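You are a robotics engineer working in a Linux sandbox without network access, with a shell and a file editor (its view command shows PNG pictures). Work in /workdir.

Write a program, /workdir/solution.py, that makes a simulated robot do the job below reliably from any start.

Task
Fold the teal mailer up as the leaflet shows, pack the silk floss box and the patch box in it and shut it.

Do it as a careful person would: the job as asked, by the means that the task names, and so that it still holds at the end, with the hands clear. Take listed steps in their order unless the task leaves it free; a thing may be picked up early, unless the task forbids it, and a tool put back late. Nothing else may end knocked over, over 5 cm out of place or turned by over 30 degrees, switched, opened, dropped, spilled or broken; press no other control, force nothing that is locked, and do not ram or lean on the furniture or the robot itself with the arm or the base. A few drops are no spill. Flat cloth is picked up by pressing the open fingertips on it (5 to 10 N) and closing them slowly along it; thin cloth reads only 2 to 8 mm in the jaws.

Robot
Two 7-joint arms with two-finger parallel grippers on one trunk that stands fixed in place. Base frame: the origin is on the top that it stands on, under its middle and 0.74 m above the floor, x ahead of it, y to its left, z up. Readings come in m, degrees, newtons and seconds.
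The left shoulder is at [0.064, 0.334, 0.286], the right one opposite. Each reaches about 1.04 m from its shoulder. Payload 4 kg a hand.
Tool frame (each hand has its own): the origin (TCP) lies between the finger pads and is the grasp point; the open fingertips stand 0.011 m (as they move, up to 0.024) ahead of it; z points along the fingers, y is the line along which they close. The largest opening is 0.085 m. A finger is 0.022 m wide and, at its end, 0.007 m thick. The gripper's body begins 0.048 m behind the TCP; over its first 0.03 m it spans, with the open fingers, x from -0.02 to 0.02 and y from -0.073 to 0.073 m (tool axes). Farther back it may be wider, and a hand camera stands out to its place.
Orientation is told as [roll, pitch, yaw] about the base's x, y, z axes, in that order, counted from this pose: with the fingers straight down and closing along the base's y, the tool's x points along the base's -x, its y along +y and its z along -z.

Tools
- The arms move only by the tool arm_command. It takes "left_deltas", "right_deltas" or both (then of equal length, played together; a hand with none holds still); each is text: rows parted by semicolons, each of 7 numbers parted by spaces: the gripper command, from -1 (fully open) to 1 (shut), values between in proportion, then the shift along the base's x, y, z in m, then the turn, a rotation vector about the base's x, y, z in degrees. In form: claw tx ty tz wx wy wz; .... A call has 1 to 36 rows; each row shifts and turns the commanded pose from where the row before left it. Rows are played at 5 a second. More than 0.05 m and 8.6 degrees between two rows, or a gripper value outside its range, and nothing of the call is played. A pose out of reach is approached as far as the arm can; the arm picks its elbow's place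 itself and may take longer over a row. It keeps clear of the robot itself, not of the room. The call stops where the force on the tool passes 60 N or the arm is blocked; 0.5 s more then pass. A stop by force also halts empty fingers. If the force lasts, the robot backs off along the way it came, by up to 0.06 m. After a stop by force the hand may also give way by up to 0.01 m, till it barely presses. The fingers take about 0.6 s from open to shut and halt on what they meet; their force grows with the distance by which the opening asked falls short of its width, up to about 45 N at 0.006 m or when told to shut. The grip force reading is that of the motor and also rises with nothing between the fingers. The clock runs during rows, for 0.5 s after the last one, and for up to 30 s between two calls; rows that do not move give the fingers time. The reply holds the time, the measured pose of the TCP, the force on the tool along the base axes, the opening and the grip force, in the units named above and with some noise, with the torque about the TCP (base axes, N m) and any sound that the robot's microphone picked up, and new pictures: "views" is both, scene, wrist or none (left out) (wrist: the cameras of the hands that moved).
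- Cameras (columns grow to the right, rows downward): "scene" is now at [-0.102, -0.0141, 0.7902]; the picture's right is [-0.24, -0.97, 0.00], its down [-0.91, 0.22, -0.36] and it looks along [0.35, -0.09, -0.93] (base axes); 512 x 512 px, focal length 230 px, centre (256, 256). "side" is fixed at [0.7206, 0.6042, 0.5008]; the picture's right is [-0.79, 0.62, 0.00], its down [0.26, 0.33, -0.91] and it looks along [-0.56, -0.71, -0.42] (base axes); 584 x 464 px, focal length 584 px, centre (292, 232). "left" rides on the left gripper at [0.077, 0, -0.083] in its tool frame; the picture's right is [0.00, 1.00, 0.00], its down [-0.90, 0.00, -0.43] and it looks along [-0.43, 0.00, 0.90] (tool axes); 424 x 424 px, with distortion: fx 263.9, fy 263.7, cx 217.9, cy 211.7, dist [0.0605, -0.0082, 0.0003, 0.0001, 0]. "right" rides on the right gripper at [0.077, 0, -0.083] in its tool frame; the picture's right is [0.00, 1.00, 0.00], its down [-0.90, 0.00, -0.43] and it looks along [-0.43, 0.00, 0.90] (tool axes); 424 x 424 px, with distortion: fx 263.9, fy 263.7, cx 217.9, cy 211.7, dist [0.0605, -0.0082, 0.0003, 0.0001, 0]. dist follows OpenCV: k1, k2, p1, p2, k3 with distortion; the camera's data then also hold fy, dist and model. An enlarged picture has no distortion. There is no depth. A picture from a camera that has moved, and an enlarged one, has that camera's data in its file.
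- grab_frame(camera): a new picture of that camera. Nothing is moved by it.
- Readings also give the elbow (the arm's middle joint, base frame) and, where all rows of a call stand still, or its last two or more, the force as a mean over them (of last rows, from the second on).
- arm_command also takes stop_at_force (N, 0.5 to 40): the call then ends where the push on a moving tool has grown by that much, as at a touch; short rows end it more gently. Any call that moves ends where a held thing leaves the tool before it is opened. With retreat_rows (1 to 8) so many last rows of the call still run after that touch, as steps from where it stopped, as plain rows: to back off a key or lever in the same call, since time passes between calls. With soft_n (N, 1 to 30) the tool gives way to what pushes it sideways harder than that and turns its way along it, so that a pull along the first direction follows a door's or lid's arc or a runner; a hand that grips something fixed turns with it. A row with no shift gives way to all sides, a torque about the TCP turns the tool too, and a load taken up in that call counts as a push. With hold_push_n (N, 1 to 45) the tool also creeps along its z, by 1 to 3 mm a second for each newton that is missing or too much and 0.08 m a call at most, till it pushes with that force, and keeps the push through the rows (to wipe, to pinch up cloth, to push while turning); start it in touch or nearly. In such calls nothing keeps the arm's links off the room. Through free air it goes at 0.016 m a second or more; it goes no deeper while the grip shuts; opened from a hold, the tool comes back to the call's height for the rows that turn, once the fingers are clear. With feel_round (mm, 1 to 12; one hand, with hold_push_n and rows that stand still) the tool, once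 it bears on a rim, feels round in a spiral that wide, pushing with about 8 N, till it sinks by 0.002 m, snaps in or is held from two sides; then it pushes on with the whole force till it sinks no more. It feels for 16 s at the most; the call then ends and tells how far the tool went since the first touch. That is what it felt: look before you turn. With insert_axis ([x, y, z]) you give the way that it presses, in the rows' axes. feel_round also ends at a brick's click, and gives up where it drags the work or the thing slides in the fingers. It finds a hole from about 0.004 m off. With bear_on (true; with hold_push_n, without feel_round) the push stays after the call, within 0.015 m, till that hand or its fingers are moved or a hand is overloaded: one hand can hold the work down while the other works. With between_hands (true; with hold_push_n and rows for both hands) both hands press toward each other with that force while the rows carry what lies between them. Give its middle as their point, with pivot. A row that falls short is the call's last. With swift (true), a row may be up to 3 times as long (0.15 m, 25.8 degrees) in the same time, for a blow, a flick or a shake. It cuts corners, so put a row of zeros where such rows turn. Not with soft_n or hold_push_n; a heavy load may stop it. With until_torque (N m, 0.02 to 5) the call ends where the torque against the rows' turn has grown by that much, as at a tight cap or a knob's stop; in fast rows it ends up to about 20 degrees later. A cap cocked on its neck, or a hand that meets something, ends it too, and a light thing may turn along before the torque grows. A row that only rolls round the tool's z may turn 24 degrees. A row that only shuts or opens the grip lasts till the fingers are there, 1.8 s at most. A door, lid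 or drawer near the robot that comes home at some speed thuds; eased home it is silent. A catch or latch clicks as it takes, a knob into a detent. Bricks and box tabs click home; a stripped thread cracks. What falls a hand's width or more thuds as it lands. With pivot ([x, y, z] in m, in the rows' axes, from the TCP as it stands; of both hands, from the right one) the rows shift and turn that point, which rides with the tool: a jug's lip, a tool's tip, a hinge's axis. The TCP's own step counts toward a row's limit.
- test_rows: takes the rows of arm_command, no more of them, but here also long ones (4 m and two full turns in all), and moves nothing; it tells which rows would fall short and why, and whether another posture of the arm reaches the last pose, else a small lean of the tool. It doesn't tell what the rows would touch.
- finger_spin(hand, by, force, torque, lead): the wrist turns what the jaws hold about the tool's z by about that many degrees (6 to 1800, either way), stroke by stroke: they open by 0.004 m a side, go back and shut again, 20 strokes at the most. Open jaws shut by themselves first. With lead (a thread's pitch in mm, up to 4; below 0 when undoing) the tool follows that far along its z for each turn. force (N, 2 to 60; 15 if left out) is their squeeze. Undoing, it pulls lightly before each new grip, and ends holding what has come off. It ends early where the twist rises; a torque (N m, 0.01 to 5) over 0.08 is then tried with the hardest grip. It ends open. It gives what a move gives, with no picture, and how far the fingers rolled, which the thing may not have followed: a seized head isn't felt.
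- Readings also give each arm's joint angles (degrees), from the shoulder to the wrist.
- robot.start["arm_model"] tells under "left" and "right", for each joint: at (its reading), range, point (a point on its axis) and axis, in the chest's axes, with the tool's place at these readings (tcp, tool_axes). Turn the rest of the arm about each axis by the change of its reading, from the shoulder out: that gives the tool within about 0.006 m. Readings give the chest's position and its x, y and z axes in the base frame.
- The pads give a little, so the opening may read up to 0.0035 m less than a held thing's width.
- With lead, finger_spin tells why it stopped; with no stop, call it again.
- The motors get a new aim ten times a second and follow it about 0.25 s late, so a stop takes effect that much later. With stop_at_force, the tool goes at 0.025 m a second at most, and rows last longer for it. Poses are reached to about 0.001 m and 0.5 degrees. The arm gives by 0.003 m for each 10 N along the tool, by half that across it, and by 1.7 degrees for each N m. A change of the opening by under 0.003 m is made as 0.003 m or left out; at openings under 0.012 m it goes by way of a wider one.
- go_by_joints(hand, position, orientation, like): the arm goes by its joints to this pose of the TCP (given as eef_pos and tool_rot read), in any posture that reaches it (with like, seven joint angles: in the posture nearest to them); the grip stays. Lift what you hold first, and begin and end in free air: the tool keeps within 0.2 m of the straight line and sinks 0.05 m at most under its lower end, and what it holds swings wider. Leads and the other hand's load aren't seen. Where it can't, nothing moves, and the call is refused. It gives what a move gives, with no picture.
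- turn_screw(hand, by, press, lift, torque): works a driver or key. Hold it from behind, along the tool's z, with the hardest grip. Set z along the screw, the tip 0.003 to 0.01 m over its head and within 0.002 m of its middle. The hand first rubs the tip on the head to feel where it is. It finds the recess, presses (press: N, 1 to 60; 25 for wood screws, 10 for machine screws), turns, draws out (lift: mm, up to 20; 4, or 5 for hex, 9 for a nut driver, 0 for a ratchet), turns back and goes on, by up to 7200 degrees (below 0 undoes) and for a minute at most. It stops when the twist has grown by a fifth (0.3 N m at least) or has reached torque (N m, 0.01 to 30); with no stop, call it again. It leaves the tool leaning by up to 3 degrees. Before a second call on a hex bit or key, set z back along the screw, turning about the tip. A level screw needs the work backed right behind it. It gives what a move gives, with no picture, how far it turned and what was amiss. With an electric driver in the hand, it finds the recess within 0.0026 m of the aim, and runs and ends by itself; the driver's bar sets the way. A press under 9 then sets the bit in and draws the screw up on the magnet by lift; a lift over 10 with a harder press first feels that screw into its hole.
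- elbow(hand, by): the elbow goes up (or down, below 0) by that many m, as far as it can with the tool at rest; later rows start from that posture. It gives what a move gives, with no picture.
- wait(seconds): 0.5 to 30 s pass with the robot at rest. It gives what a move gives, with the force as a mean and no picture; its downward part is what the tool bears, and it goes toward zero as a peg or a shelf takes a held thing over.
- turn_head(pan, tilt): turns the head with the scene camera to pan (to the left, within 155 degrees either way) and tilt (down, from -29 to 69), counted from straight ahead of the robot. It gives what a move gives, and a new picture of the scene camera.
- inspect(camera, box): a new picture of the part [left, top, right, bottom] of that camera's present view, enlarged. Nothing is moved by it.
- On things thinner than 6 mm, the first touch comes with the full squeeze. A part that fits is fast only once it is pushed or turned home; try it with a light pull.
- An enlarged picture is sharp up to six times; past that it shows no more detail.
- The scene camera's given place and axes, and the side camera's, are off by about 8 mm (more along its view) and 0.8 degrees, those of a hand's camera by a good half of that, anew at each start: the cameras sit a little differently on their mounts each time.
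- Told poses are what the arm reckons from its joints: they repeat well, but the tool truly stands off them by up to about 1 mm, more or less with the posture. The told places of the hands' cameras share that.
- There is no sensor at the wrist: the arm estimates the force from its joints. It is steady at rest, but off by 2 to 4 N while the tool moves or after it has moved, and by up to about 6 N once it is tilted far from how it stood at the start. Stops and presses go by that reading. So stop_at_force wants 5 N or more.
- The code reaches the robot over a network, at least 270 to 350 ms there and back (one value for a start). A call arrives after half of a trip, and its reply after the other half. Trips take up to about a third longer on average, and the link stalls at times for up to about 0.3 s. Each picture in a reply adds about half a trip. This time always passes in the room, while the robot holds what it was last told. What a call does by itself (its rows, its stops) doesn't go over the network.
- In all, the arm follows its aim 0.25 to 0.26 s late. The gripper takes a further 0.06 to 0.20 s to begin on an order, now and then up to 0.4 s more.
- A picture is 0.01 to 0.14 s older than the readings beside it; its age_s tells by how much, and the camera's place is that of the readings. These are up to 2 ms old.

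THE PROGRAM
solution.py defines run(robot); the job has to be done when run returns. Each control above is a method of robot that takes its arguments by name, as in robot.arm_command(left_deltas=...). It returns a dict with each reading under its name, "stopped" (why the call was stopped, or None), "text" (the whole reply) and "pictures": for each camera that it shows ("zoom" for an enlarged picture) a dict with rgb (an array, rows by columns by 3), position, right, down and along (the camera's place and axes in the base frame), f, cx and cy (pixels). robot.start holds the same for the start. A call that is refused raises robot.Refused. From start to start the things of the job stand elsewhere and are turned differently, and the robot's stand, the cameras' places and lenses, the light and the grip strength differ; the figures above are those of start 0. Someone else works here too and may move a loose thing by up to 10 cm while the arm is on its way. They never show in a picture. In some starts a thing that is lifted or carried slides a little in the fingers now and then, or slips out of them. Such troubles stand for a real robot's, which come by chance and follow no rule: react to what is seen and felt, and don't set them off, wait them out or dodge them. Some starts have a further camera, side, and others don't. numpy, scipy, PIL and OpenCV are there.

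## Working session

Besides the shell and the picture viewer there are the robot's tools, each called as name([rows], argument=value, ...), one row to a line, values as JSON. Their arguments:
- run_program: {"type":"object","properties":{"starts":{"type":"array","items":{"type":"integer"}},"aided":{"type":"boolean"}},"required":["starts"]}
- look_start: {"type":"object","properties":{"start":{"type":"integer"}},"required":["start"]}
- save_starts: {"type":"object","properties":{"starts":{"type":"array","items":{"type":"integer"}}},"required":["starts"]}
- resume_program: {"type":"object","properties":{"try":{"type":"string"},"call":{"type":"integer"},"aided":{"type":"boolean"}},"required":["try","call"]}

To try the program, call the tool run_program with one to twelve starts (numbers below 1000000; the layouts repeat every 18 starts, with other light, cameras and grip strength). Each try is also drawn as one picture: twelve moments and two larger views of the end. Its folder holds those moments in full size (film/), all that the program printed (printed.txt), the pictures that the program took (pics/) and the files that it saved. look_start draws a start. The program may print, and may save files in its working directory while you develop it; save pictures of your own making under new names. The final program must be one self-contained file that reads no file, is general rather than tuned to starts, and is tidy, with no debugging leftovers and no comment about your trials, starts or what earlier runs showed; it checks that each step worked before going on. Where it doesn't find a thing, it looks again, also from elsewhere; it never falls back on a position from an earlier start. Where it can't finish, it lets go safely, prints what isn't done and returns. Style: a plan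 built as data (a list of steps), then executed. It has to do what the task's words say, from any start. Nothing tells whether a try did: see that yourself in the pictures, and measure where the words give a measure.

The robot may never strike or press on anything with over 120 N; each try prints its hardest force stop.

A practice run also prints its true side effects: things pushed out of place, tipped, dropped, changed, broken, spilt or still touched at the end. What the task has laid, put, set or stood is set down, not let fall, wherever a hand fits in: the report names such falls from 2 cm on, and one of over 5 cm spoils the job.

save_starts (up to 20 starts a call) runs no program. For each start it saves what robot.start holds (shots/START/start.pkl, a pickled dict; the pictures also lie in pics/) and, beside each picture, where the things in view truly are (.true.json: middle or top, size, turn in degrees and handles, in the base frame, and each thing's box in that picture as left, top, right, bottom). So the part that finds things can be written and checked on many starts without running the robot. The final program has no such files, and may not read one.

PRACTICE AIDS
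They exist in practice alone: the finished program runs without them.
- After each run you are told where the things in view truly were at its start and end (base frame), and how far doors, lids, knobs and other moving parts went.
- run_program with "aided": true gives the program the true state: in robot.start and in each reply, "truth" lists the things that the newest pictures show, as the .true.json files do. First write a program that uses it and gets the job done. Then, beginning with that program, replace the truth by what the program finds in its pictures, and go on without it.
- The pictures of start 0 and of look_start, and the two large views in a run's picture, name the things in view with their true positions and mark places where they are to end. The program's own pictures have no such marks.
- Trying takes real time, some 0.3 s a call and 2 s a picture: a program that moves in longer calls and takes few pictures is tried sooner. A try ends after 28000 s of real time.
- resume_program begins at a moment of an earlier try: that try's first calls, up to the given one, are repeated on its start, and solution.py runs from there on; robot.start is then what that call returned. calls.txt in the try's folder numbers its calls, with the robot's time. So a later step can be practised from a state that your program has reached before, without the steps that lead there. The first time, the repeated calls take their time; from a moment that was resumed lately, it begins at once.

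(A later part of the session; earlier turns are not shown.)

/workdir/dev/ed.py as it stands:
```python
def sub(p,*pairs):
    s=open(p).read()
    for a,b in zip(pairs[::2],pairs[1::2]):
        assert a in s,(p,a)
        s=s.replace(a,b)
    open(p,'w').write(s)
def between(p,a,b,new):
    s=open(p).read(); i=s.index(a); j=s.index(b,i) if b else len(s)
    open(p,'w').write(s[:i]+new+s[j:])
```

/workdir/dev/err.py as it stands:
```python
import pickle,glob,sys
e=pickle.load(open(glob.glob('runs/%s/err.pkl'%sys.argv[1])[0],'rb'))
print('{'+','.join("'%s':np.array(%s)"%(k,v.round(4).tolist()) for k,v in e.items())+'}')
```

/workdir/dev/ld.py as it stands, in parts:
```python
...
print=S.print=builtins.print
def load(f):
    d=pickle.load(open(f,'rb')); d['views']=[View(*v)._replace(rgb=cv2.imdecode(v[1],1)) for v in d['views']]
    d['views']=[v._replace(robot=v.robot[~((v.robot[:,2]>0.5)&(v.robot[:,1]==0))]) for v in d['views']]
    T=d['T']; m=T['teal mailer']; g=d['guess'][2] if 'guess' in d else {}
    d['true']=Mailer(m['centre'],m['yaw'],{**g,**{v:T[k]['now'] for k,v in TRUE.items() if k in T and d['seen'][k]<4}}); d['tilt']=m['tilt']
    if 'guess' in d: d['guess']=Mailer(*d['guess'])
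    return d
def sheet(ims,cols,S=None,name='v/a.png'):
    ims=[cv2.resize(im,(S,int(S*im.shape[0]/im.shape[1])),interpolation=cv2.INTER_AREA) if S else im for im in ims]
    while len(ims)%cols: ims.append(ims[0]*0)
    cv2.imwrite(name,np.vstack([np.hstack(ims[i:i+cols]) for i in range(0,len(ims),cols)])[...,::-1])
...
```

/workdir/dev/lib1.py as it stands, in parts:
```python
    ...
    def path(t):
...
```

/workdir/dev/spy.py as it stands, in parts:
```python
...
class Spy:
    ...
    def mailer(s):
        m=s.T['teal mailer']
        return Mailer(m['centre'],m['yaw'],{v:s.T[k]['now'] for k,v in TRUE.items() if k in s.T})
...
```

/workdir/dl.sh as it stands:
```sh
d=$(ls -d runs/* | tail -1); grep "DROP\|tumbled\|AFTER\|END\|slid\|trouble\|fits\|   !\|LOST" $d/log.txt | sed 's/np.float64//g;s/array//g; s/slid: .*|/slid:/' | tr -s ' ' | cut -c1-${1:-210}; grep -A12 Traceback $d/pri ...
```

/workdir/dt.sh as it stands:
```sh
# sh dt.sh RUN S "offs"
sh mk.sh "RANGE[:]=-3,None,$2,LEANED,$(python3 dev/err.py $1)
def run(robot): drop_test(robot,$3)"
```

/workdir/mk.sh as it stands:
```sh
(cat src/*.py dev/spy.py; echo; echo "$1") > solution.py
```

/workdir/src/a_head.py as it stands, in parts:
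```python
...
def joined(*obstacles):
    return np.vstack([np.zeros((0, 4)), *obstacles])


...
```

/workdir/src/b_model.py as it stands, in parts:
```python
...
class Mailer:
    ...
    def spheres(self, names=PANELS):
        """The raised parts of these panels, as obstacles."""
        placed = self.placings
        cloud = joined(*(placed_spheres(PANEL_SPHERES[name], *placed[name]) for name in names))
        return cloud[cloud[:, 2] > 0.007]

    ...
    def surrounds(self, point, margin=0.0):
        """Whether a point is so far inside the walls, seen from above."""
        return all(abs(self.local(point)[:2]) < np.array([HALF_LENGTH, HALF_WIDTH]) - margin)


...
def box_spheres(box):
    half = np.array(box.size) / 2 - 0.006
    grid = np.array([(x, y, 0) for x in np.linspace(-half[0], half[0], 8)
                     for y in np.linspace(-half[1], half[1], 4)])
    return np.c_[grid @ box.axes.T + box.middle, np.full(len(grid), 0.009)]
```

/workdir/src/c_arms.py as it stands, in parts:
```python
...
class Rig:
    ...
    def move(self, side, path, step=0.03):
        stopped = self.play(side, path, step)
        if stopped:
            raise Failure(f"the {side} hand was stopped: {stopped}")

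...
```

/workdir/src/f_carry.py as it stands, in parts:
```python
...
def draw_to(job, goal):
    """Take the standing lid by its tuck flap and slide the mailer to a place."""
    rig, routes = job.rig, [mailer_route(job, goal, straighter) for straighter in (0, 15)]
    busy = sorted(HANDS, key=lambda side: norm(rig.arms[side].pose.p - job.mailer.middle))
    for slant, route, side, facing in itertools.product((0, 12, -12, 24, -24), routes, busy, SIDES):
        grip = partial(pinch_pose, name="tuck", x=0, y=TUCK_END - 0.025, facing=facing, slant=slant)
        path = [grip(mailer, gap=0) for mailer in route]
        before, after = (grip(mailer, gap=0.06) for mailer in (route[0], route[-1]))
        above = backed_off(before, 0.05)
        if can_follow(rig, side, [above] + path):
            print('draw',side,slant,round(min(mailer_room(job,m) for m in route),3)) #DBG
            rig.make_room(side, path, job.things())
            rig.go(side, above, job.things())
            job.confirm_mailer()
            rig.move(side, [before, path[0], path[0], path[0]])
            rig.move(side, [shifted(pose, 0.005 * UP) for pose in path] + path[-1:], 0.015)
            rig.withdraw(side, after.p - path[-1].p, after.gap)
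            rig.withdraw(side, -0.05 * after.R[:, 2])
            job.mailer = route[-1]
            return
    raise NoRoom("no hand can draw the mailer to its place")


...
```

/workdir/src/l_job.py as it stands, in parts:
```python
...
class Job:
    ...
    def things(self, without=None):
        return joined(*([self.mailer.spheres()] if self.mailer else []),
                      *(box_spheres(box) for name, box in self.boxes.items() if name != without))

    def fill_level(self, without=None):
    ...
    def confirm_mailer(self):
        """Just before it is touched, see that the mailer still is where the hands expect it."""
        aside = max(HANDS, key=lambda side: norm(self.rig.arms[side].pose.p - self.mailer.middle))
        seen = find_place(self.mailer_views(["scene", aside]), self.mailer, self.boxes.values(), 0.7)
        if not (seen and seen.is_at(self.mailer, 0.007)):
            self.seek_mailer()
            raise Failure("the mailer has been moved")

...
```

resume_program(try="runs/088_start22", call=546, aided=true)

```text
start 22: the program ran to its end; ended at 1987 s after 270 calls; force stops 0; side effects: none; picture: runs/094_start22/film.png
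truly, at the start (base frame, m): teal mailer middle [0.166, -0.089, 0.002], turned 97.0 degrees; silk floss box middle [0.177, -0.412, 0.008], turned -105.0 degrees; teal mailer inside top [0.162, -0.09, 0.003], turned 97.0 degrees; patch box middle [0.168, 0.343, 0.008], turned -126.0 degrees; teal mailer front wall middle [0.241, -0.08, 0.002], turned to 0.0 degrees (shut 90.0, open 0.0); teal mailer right front ear middle [0.227, 0.02, 0.002], turned to -0.0 degrees (shut 90.0, open 0.0); teal mailer left front ear middle [0.253, -0.179, 0.002], turned to -0.0 degrees (shut 90.0, open 0.0); teal mailer right outer wall middle [0.152, 0.022, 0.002], turned to -0.0 degrees (shut 90.0, open 0.0); teal mailer right wall top middle [0.148, 0.054, 0.002], turned to -0.0 degrees (shut 90.0, open 0.0); teal mailer right inner wall middle [0.144, 0.084, 0.002], turned to -0.0 degrees (shut 90.0, open 0.0); teal mailer left outer wall middle [0.18, -0.2, 0.002], turned to -0.0 degrees (shut 90.0, open 0.0); teal mailer left wall top middle [0.184, -0.232, 0.002], turned to -0.0 degrees (shut 90.0, open 0.0); teal mailer back wall middle [0.091, -0.099, 0.002], turned to -0.0 degrees (shut 90.0, open 0.0); teal mailer right back ear middle [0.08, 0.001, 0.002], turned to 0.0 degrees (shut 90.0, open 0.0); teal mailer left inner wall middle [0.188, -0.263, 0.002], turned to -0.0 degrees (shut 90.0, open 0.0); teal mailer left back ear middle [0.105, -0.198, 0.002], turned to 0.0 degrees (shut 90.0, open 0.0)
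truly, at the end (base frame, m): teal mailer middle [0.191, 0.058, 0.002], turned 61.0 degrees; silk floss box middle [0.193, 0.061, 0.011], turned -119.0 degrees; teal mailer inside top [0.188, 0.06, 0.003], turned 61.0 degrees; patch box middle [0.188, 0.056, 0.027], turned -119.0 degrees; teal mailer right wall top middle [0.23, 0.128, 0.058], turned to 94.4 degrees (shut 90.0, open 0.0); teal mailer right lid wing middle [0.223, 0.118, 0.036], turned to 100.9 degrees (shut 90.0, open 0.0); teal mailer right outer wall middle [0.231, 0.131, 0.03], turned to 89.5 degrees (shut 90.0, open 0.0); teal mailer right inner wall middle [0.228, 0.125, 0.03], turned to 84.9 degrees (shut 90.0, open 0.0); teal mailer lid middle [0.191, 0.058, 0.056], turned to 91.5 degrees (shut 90.0, open 0.0); teal mailer front wall middle [0.233, 0.035, 0.03], turned to 89.1 degrees (shut 90.0, open 0.0); teal mailer tuck flap middle [0.23, 0.036, 0.029], turned to 88.0 degrees (shut 90.0, open 0.0); teal mailer back wall middle [0.15, 0.08, 0.03], turned to 91.3 degrees (shut 90.0, open 0.0); teal mailer left wall top middle [0.152, -0.013, 0.058], turned to 94.3 degrees (shut 90.0, open 0.0); teal mailer left front ear middle [0.177, -0.026, 0.029], turned to 89.4 degrees (shut 90.0, open 0.0); teal mailer left outer wall middle [0.151, -0.016, 0.03], turned to 89.5 degrees (shut 90.0, open 0.0); teal mailer left lid wing middle [0.157, -0.001, 0.036], turned to 100.5 degrees (shut 90.0, open 0.0)
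truly, parts that move: teal mailer front wall turns from 90 (shut) to 0 (open) degrees: 0 at the start, 0 to 89.9 on the way, 89.1 at the end; teal mailer right front ear turns from 90 (shut) to 0 (open) degrees: -0 at the start, -0 to 89.4 on the way, 89.4 at the end; teal mailer left front ear turns from 90 (shut) to 0 (open) degrees: -0 at the start, -0 to 89.4 on the way, 89.4 at the end; teal mailer right outer wall turns from 90 (shut) to 0 (open) degrees: -0 at the start, -0 to 90.4 on the way, 89.5 at the end; teal mailer right wall top turns from 90 (shut) to 0 (open) degrees: -0 at the start, -0 to 94.7 on the way, 94.4 at the end; teal mailer right inner wall turns from 90 (shut) to 0 (open) degrees: -0 at the start, -0 to 84.9 on the way, 84.9 at the end; teal mailer left outer wall turns from 90 (shut) to 0 (open) degrees: -0 at the start, -0 to 89.5 on the way, 89.5 at the end; teal mailer left wall top turns from 90 (shut) to 0 (open) degrees: -0 at the start, -0 to 94.7 on the way, 94.3 at the end
```

```bash
cd /workdir && sh dl.sh 170
```

```text
 fits patch box []
 fits silk floss box [(([0.219, 0.096, 0.008]), (1.0), (0.56)), (([0.224, 0.088, 0.011]), (1.0), (0.59)), (([0.227, 0.094, 0.051]), (0.8), (0.96))]
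DROP silk floss box true [51. -9. 46.] 0 tilt 45 seen [ 46. -10. 51.] -1 tilt 37 False
tumbled 0.0174 0.05 [ 0.075 -0.01 0.064]
AFTER silk floss box true [-189. -111. 8.] 0 tilt 0 seen [-189. -111. 8.] 0 tilt 0 False
DROP silk floss box true [ 3. -101. 8.] 0 tilt 180 seen [ 3. -101. 8.] 0 tilt 0 False
[59 1459s] slid: [0.196, 0.058, 0.002] 61 lag [ 1.1 -0.7 2.7] gap 0.0304
AFTER silk floss box true [ -40. -117. 8.] 0 tilt 180 seen [ -41. -118. 8.] 0 tilt 0 False
[70 1493s] slid: [0.196, 0.058, 0.002] 61 lag [ 0.8 -0.5 2.7] gap 0.0304
AFTER silk floss box true [ -83. -133. 8.] 0 tilt 180 seen [ -84. -134. 8.] 0 tilt 0 False
 fits silk floss box [(([0.199, 0.047, 0.011]), (1.0), (0.71)), (([0.197, 0.046, 0.011]), (1.0), (0.7)), (([0.199, 0.051, 0.011]), (1.0), (0.71)), (([0.203, 0.057, 0.042]
DROP silk floss box true [ 3. -7. 42.] 68 tilt 143 seen [ 3. -7. 42.] 65 tilt 36 False
tumbled 0.0209 0.05 [ 0.005 -0.008 0.035]
AFTER silk floss box true [-192. -112. 14.] 67 tilt 179 seen [-192. -111. 8.] 67 tilt 0 False
 fits silk floss box [(([0.174, 0.057, 0.011]), (1.0), (0.81)), (([0.174, 0.056, 0.011]), (1.0), (0.8)), (([0.176, 0.044, 0.034]), (-0.03), (0.96))]
DROP silk floss box true [-22. 9. 28.] -27 tilt 90 seen [-23. 7. 34.] -23 tilt 88 False
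tumbled 0.021 0.016 [-0.003 -0.001 0.034]
AFTER silk floss box true [-191. -137. 8.] -24 tilt 180 seen [-190. -134. 8.] -23 tilt 0 False
 fits silk floss box [(([0.26 , 0.131, 0.008]), (1.0), (0.62)), (([0.261, 0.131, 0.008]), (1.0), (0.64)), (([0.261, 0.132, 0.008]), (1.0), (0.6)), (([0.268, 0.143, 0.044]
DROP silk floss box true [114. -23. 42.] 0 tilt 136 seen [111. -23. 44.] 1 tilt 43 False
tumbled 0.021 0.05 [ 0.127 -0.023 0.022]
AFTER silk floss box true [-184. -117. 14.] -90 tilt 178 seen [-183. -115. 8.] -90 tilt 0 False
DROP silk floss box true [ 4. -0. 11.] 0 tilt 0 seen [ 6. -0. 11.] -1 tilt 0 True
 ! 202 ['stopped in row 3 (left hand): the held thing left the tool; the commanded pose is now the measured one']
trouble with the step 'pack the patch box': the left hand was stopped: stopped in row 3 (left hand): the held thing left the tool; the commanded pose is now the measured 
AFTER patch box true [-183. -122. 8.] -6 tilt 0 seen [-185. -124. 8.] -6 tilt 0 False
AFTER patch box true [-3. 2. 27.] -1 tilt 0 seen [-4. 1. 27.] -1 tilt 0 True
END front=89 back=91 lid=92 tuck=88 fe+=89? o+=90 t+=94 i+=85 w+=101 fe-=89 be-=89? o-=90 t-=94 i-=85? w-=100 | [0.191, 0.058, 0.002] 61 
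```

```bash
cd /workdir && grep -n -A4 "^tumbled" runs/094_start22/log.txt | sed 's/np.float64//g;s/array//g; s/down: .*|/down:/' | tr -s ' ' | cut -c1-170; python3 - <<'E'
import sys; sys.path.insert(0,'dev')
from ld import *
ims=[]
for f in sorted(glob.glob('runs/094_start22/d*.pkl')):
    d=load(f); t=d['T'].get('silk floss box')
    if t and abs(t['centre'][2]-0.014)<0.002: 
        print(f,d['n'],d['seen']['silk floss box'],t['centre'],t['tilt'],t.get('size'))
        if 'box' in f: ims.append(d['views'][0].rgb)
sheet(ims[:4],4,400)
E
```

```text
10:tumbled 0.0174 0.05 [ 0.075 -0.01 0.064]
11-box silk floss box left [-0.15 -0.22 -0.97] [-0.32 -0.59 -0.74] [ 0.2148 -0.1366 0.0163]
12- ELBOW 31 left 0.124 [0.23 0.15 0.63] [0.32 0.23 0.6 ] [ 22. 42. -35. 119. -58. 20. 128.] [ 0.22 -0.12 0.11] [-0.32 -0.59 -0.74] roll 143 slack 26
13- RAISED left [0.231 0.1522 0.6267] [0.2841, 0.2021, 0.6182]
14- ELBOW 33 left 0.098 [0.26 0.12 0.58] [0.33 0.18 0.57] [ 29. 48. -24. 120. -84. 23. 156.] [ 0.22 -0.12 0.05] [-0.32 -0.59 -0.74] roll 158 slack 25
--
42:tumbled 0.0209 0.05 [ 0.005 -0.008 0.035]
43-box silk floss box left [ 0.07 0.06 -1. ] [-0.36 0.46 -0.81] [ 0.1972 -0.1593 0.0074]
44-[98 1566s] down: [0.195, 0.059, 0.002] 61 lag [ 0.4 0. -0.6] gap 0.0497
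45- box 22 s 1 (([ 0.199, -0.163, 0.008]), (([-1.4, 0.2, -6. ]), (0.2), 179))
46- UNTWIST left [ 8. -3. 51. 108. 3. 74. 42.] [-44. -1. 0. 107. 0. 74. 44.] [-29. -1. 16. 107. 1. 74. 44.] [ 0.0011 -0.0011 -0.0002] [ 0.3 0.1 -0.1]
--
58:tumbled 0.021 0.016 [-0.003 -0.001 0.034]
59-box silk floss box right [ 0.02 -0.02 -1. ] [-0.4 0.54 -0.74] [ 0.2155 -0.15 0.0249]
60- ELBOW 131 right 0.198 [ 0.29 -0.36 0.63] [ 0.28 -0.55 0.57] [-44. 48. -52. 128. 1. 42. 30.] [ 0.26 -0.21 0.1 ] [-0.4 0.54 -0.74] roll -76 slack 15
61- RAISED right [ 0.2942 -0.3606 0.634 ] [0.287, -0.426, 0.627]
62- ELBOW 133 right 0.092 [ 0.34 -0.34 0.6 ] [ 0.34 -0.43 0.59] [-19. 44. -23. 134. -32. 34. 67.] [ 0.23 -0.17 0.06] [-0.4 0.54 -0.74] roll -86 slack 10
--
73:tumbled 0.021 0.05 [ 0.127 -0.023 0.022]
74-box silk floss box left [-0.02 0.01 -1. ] [-0.58 0.34 -0.74] [ 0.1783 -0.1495 0.0084]
75- ELBOW 163 left 0.136 [ 0.23 -0. 0.47] [0.34 0.05 0.41] [ 46. 73. -56. 48. 20. 103. 125.] [ 0.19 -0.16 0.12] [-0.57 0.34 -0.74] roll 150 slack 13
76- ELBOW 164 left 0.136 [ 0.24 -0.01 0.46] [0.34 0.04 0.4 ] [ 46. 75. -55. 48. 21. 102. 126.] [ 0.19 -0.16 0.1 ] [-0.57 0.35 -0.74] roll 150 slack 14
77- RAISED left [ 0.2354 -0.0088 0.4634] [0.2699, 0.0091, 0.4592]
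runs/094_start22/d022_box.pkl 100 2 [0.2, -0.163, 0.014] 179 [0.105, 0.05, 0.016]
runs/094_start22/d023_track.pkl 107 9 [0.2, -0.163, 0.014] 179 [0.105, 0.05, 0.016]
runs/094_start22/d024_track.pkl 110 12 [0.2, -0.163, 0.014] 179 [0.105, 0.05, 0.016]
runs/094_start22/d025_box.pkl 114 16 [0.2, -0.163, 0.014] 179 [0.105, 0.05, 0.016]
runs/094_start22/d034_box.pkl 169 2 [0.196, -0.16, 0.014] 178 [0.105, 0.05, 0.016]
runs/094_start22/d035_track.pkl 176 9 [0.196, -0.16, 0.014] 178 [0.105, 0.05, 0.016]
runs/094_start22/d036_track.pkl 179 12 [0.196, -0.16, 0.014] 178 [0.105, 0.05, 0.016]
runs/094_start22/d037_box.pkl 183 16 [0.196, -0.16, 0.014] 178 [0.105, 0.05, 0.016]
```

```bash
cd /workdir && sh dt.sh 088_start29 1 "((0,0,0.075),),((0.06,-0.01,0.085),),((0,-0.03,0.085),80*UP),((-0.055,-0.02,0.1),-35*UP),((0,-0.052,0.09),),((-0.075,-0.015,0.072),),((0.02,-0.035,0.12),40*UP),((0.03,-0.02,0.08),)"; python3 -c "import solution"
```

```text
(no output)
```

resume_program(try="runs/088_start29", call=526, aided=true)

```text
start 29: the program ran to its end; ended at 2124 s after 301 calls; force stops 0; side effects: none; picture: runs/095_start29/film.png
truly, at the start (base frame, m): teal mailer middle [0.154, 0.148, 0.002], turned 73.0 degrees; silk floss box middle [0.248, -0.195, 0.008], turned -2.0 degrees; teal mailer inside top [0.15, 0.149, 0.003], turned 73.0 degrees; patch box middle [0.047, 0.554, 0.008], turned 35.0 degrees; teal mailer front wall middle [0.226, 0.126, 0.002], turned to 0.0 degrees (shut 90.0, open 0.0); teal mailer left front ear middle [0.196, 0.031, 0.002], turned to -0.0 degrees (shut 90.0, open 0.0); teal mailer right front ear middle [0.254, 0.223, 0.002], turned to -0.0 degrees (shut 90.0, open 0.0); teal mailer left outer wall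 middle [0.121, 0.041, 0.002], turned to -0.0 degrees (shut 90.0, open 0.0); teal mailer left wall top middle [0.112, 0.011, 0.002], turned to -0.0 degrees (shut 90.0, open 0.0); teal mailer right outer wall middle [0.187, 0.255, 0.002], turned to -0.0 degrees (shut 90.0, open 0.0); teal mailer left inner wall middle [0.103, -0.019, 0.002], turned to -0.0 degrees (shut 90.0, open 0.0); teal mailer right wall top middle [0.196, 0.286, 0.002], turned to -0.0 degrees (shut 90.0, open 0.0); teal mailer right inner wall middle [0.205, 0.316, 0.002], turned to -0.0 degrees (shut 90.0, open 0.0); teal mailer back wall middle [0.081, 0.17, 0.002], turned to -0.0 degrees (shut 90.0, open 0.0); teal mailer left back ear middle [0.053, 0.074, 0.002], turned to 0.0 degrees (shut 90.0, open 0.0); teal mailer right back ear middle [0.112, 0.266, 0.002], turned to 0.0 degrees (shut 90.0, open 0.0)
truly, at the end (base frame, m): teal mailer middle [0.19, 0.055, 0.002], turned 64.0 degrees; silk floss box middle [0.186, 0.048, 0.011], turned -116.0 degrees; teal mailer inside top [0.187, 0.057, 0.003], turned 64.0 degrees; patch box middle [0.188, 0.053, 0.027], turned 63.0 degrees; teal mailer right wall top middle [0.225, 0.128, 0.058], turned to 94.3 degrees (shut 90.0, open 0.0); teal mailer right lid wing middle [0.219, 0.117, 0.036], turned to 100.9 degrees (shut 90.0, open 0.0); teal mailer right outer wall middle [0.226, 0.131, 0.03], turned to 89.5 degrees (shut 90.0, open 0.0); teal mailer right inner wall middle [0.223, 0.124, 0.03], turned to 85.0 degrees (shut 90.0, open 0.0); teal mailer right front ear middle [0.25, 0.116, 0.029], turned to 89.4 degrees (shut 90.0, open 0.0); teal mailer right back ear middle [0.201, 0.139, 0.028], turned to 89.4 degrees (shut 90.0, open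 0.0); teal mailer lid middle [0.19, 0.055, 0.056], turned to 91.5 degrees (shut 90.0, open 0.0); teal mailer front wall middle [0.234, 0.035, 0.03], turned to 89.2 degrees (shut 90.0, open 0.0); teal mailer tuck flap middle [0.231, 0.036, 0.029], turned to 88.0 degrees (shut 90.0, open 0.0); teal mailer left wall top middle [0.156, -0.017, 0.058], turned to 94.1 degrees (shut 90.0, open 0.0); teal mailer back wall middle [0.148, 0.076, 0.03], turned to 91.2 degrees (shut 90.0, open 0.0); teal mailer left front ear middle [0.181, -0.029, 0.029], turned to 89.4 degrees (shut 90.0, open 0.0)
truly, parts that move: teal mailer front wall turns from 90 (shut) to 0 (open) degrees: 0 at the start, 0 to 150.2 on the way, 89.2 at the end; teal mailer left front ear turns from 90 (shut) to 0 (open) degrees: -0 at the start, -42.7 to 172 on the way, 89.4 at the end; teal mailer right front ear turns from 90 (shut) to 0 (open) degrees: -0 at the start, -42.7 to 166 on the way, 89.4 at the end; teal mailer left outer wall turns from 90 (shut) to 0 (open) degrees: -0 at the start, -0.1 to 90.9 on the way, 89.5 at the end; teal mailer left wall top turns from 90 (shut) to 0 (open) degrees: -0 at the start, -0 to 94.7 on the way, 94.1 at the end; teal mailer right outer wall turns from 90 (shut) to 0 (open) degrees: -0 at the start, -5.2 to 90.5 on the way, 89.5 at the end; teal mailer left inner wall turns from 90 (shut) to 0 (open) degrees: -0 at the start, -0 to 109.4 on the way, 85.1 at the end; teal mailer right wall top turns from 90 (shut) to 0 (open) degrees: -0 at the start, -0 to 94.6 on the way, 94.3 at the end
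```

```bash
cd /workdir && sh dl.sh 150
```

```text
 fits silk floss box []
 fits silk floss box [(([0.171, 0.57 , 0.008]), (1.0), (0.84))]
DROP silk floss box true [-8. 1. 11.] 0 tilt 0 seen [-8. 1. 11.] 0 tilt 0 True
 fits patch box [(([ 0.172, -0.007, 0.008]), (1.0), (0.48)), (([ 0.171, -0.007, 0.008]), (1.0), (0.48)), (([ 0.168, -0.012, 0.027]), (1.0), (0.67)), (
DROP patch box true [ 53. -10. 51.] 0 tilt 37 seen [54. -9. 52.] 1 tilt 36 False
tumbled 0.0195 0.052 [-0.051 0.002 0.062]
trouble with the step 'pack the patch box': the patch box is not in the hand
 fits patch box [(([0.223, 0.103, 0.008]), (1.0), (0.55)), (([0.23 , 0.102, 0.027]), (1.0), (0.75)), (([0.228, 0.096, 0.05 ]), (0.81), (0.95))]
tumbled 0.0141 0.052 [ 0.072 -0.009 0.057]
AFTER patch box true [-273. -141. 8.] -6 tilt 0 seen [-272. -142. 8.] -6 tilt 0 False
 fits patch box [(([0.206, 0.031, 0.008]), (1.0), (0.34)), (([0.211, 0.039, 0.027]), (1.0), (0.63)), (([0.211, 0.047, 0.054]), (0.8), (0.94))]
DROP patch box true [ -0. -25. 52.] 81 tilt 36 seen [ 0. -24. 54.] 80 tilt 37 False
tumbled 0.0209 0.052 [ 0.002 -0.025 0.046]
AFTER patch box true [-266. -141. 8.] -52 tilt 0 seen [-268. -142. 8.] -52 tilt 0 False
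 fits patch box [(([0.191, 0.001, 0.008]), (1.0), (0.21)), (([ 0.194, -0.005, 0.008]), (1.0), (0.22)), (([ 0.188, -0.004, 0.027]), (1.0), (0.46)), (([
DROP patch box true [-59. -18. 67.] -35 tilt 2 seen [-58. -16. 67.] -35 tilt 2 False
tumbled 0.021 0.052 [-0.057 -0.018 0.061]
AFTER patch box true [-265. -140. 8.] -35 tilt 0 seen [-267. -138. 8.] -35 tilt 0 False
DROP patch box true [ -5. -93. 8.] 0 tilt 180 seen [ -5. -93. 8.] 0 tilt 0 False
[175 1810s] slid: [0.19, 0.057, 0.002] 64 lag [0.6 0.5 2.2] gap 0.0299
AFTER patch box true [ -30. -132. 8.] 0 tilt 180 seen [ -30. -134. 8.] 0 tilt 0 False
 fits patch box [(([ 0.12 , -0.113, 0.008]), (1.0), (0.08)), (([0.126, 0.037, 0.008]), (1.0), (0.4)), (([ 0.175, -0.014, 0.027]), (1.0), (0.44)), (([ 
DROP patch box true [-79. -14. 68.] 0 tilt 176 seen [-77. -13. 68.] 0 tilt 4 False
tumbled 0.021 0.052 [-0.104 -0.015 0.063]
AFTER patch box true [-267. -144. 8.] 45 tilt 180 seen [-265. -142. 8.] 45 tilt 0 False
 fits patch box [(([0.223, 0.074, 0.008]), (1.0), (0.48)), (([0.221, 0.066, 0.027]), (1.0), (0.68)), (([0.221, 0.062, 0.055]), (0.8), (0.95))]
DROP patch box true [ 19. -27. 54.] 35 tilt 144 seen [ 18. -26. 55.] 34 tilt 37 False
tumbled 0.0188 0.052 [ 0.002 -0.043 0.058]
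AFTER patch box true [-265. -141. 8.] -49 tilt 180 seen [-267. -139. 8.] -48 tilt 0 False
DROP patch box true [ 24. -18. 27.] 0 tilt 180 seen [ 26. -18. 27.] 1 tilt 0 False
[272 2050s] slid: [0.19, 0.057, 0.002] 64 lag [ 0.1 -0.5 2.1] gap 0.0299
AFTER patch box true [-3. 1. 27.] -1 tilt 180 seen [-2. 1. 27.] -1 tilt 0 True
END front=89 back=91 lid=92 tuck=88 fe+=89 be+=89 o+=90 t+=94 i+=85 w+=101 fe-=89 be-=89? o-=90? t-=94 i-=85? w-=101? | [0.19, 0.055, 0.002] 64 
```

```bash
cd /workdir && python3 - <<'E'
import sys; sys.path.insert(0,'dev')
from ed import *
sub('src/f_carry.py','''            job.confirm_mailer()
            rig.move(side, [before, path[0], path[0], path[0]])
''','''            job.confirm_mailer()
            job.unsure |= {name for name, box in job.boxes.items()
                           if job.mailer.surrounds(box.middle, -0.08)} - job.packed
            rig.move(side, [before, path[0], path[0], path[0]])
''')
sub('src/l_job.py','''        return joined(*([self.mailer.spheres()] if self.mailer else []),
                      *(box_spheres(box) for name, box in self.boxes.items() if name != without))
''','''        loose = [box for name, box in self.boxes.items() if name not in self.packed | {without}]
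        return joined(*([self.mailer.spheres()] if self.mailer else []), *map(box_spheres, loose))
''')
E
sh mk.sh ""; cat dev/all.sh; timeout 550 sh dev/all.sh 0 5 10 12 2>&1 | tail -20
```

```text
export OMP_NUM_THREADS=1 OPENBLAS_NUM_THREADS=1
for n in "$@"; do echo $n; done | xargs -P2 -I{} sh -c 'timeout 900 python3 -u dev/w.py {} > v/dry{}.txt 2>&1'
for n in "$@"; do echo "--- $n pushes $(grep -c ^PUSH v/dry$n.txt) draws $(grep -c ^draw v/dry$n.txt) last: $(grep '^==' v/dry$n.txt | tail -1)"; grep -i 'trouble\|TIGHT\|Error\|Fail' v/dry$n.txt | cut -c1-140 | head -8; done
--- 0 pushes 0 draws 0 last: 
TypeError: is_snug() missing 1 required positional argument: 'support'
--- 5 pushes 0 draws 0 last: 
TypeError: is_snug() missing 1 required positional argument: 'support'
--- 10 pushes 0 draws 0 last: 
TypeError: is_snug() missing 1 required positional argument: 'support'
--- 12 pushes 0 draws 0 last: 
TypeError: is_snug() missing 1 required positional argument: 'support'
```

```bash
cd /workdir && cat dev/w.py | cut -c1-260; grep -rn is_snug dev | cut -c1-200
```

```text
from dry import *
def wall(job):
    feet=[(0.295,-0.41),(0.385,-0.17),(0.39,0),(0.385,0.17),(0.295,0.41)]
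    job.rig.furniture=joined(*(rod((a[0]+0.38*z+0.02,a[1],z),(b[0]+0.38*z+0.02,b[1],z),0.02) for a,b in zip(feet,feet[1:]) for z in np.arange(0.01,0.27,0.03)))
dry(int(sys.argv[1]),setup=wall if len(sys.argv)>2 else None)
dev/dry.py:13:    def look(s): s.send_hands('watching'); s.packed={n for n,b in s.boxes.items() if is_snug(b,s.mailer) and s.mailer.folds['tuck']>40}
```

```bash
cd /workdir && sed -i 's/is_snug(b,s.mailer)/is_snug(b,s.mailer,0.019)/' dev/dry.py; timeout 560 sh dev/all.sh 0 5 10 12 2>&1 | tail -20
```

```text
--- 0 pushes 4 draws 6 last: == shut the lid 303
--- 5 pushes 5 draws 7 last: == shut the lid 318
trouble with the step 'raise a side wall': the hands cannot both reach the mailer
--- 10 pushes 4 draws 6 last: == shut the lid 305
--- 12 pushes 3 draws 7 last: == shut the lid 313
trouble with the step 'raise a side wall': the hands cannot both reach the mailer
```

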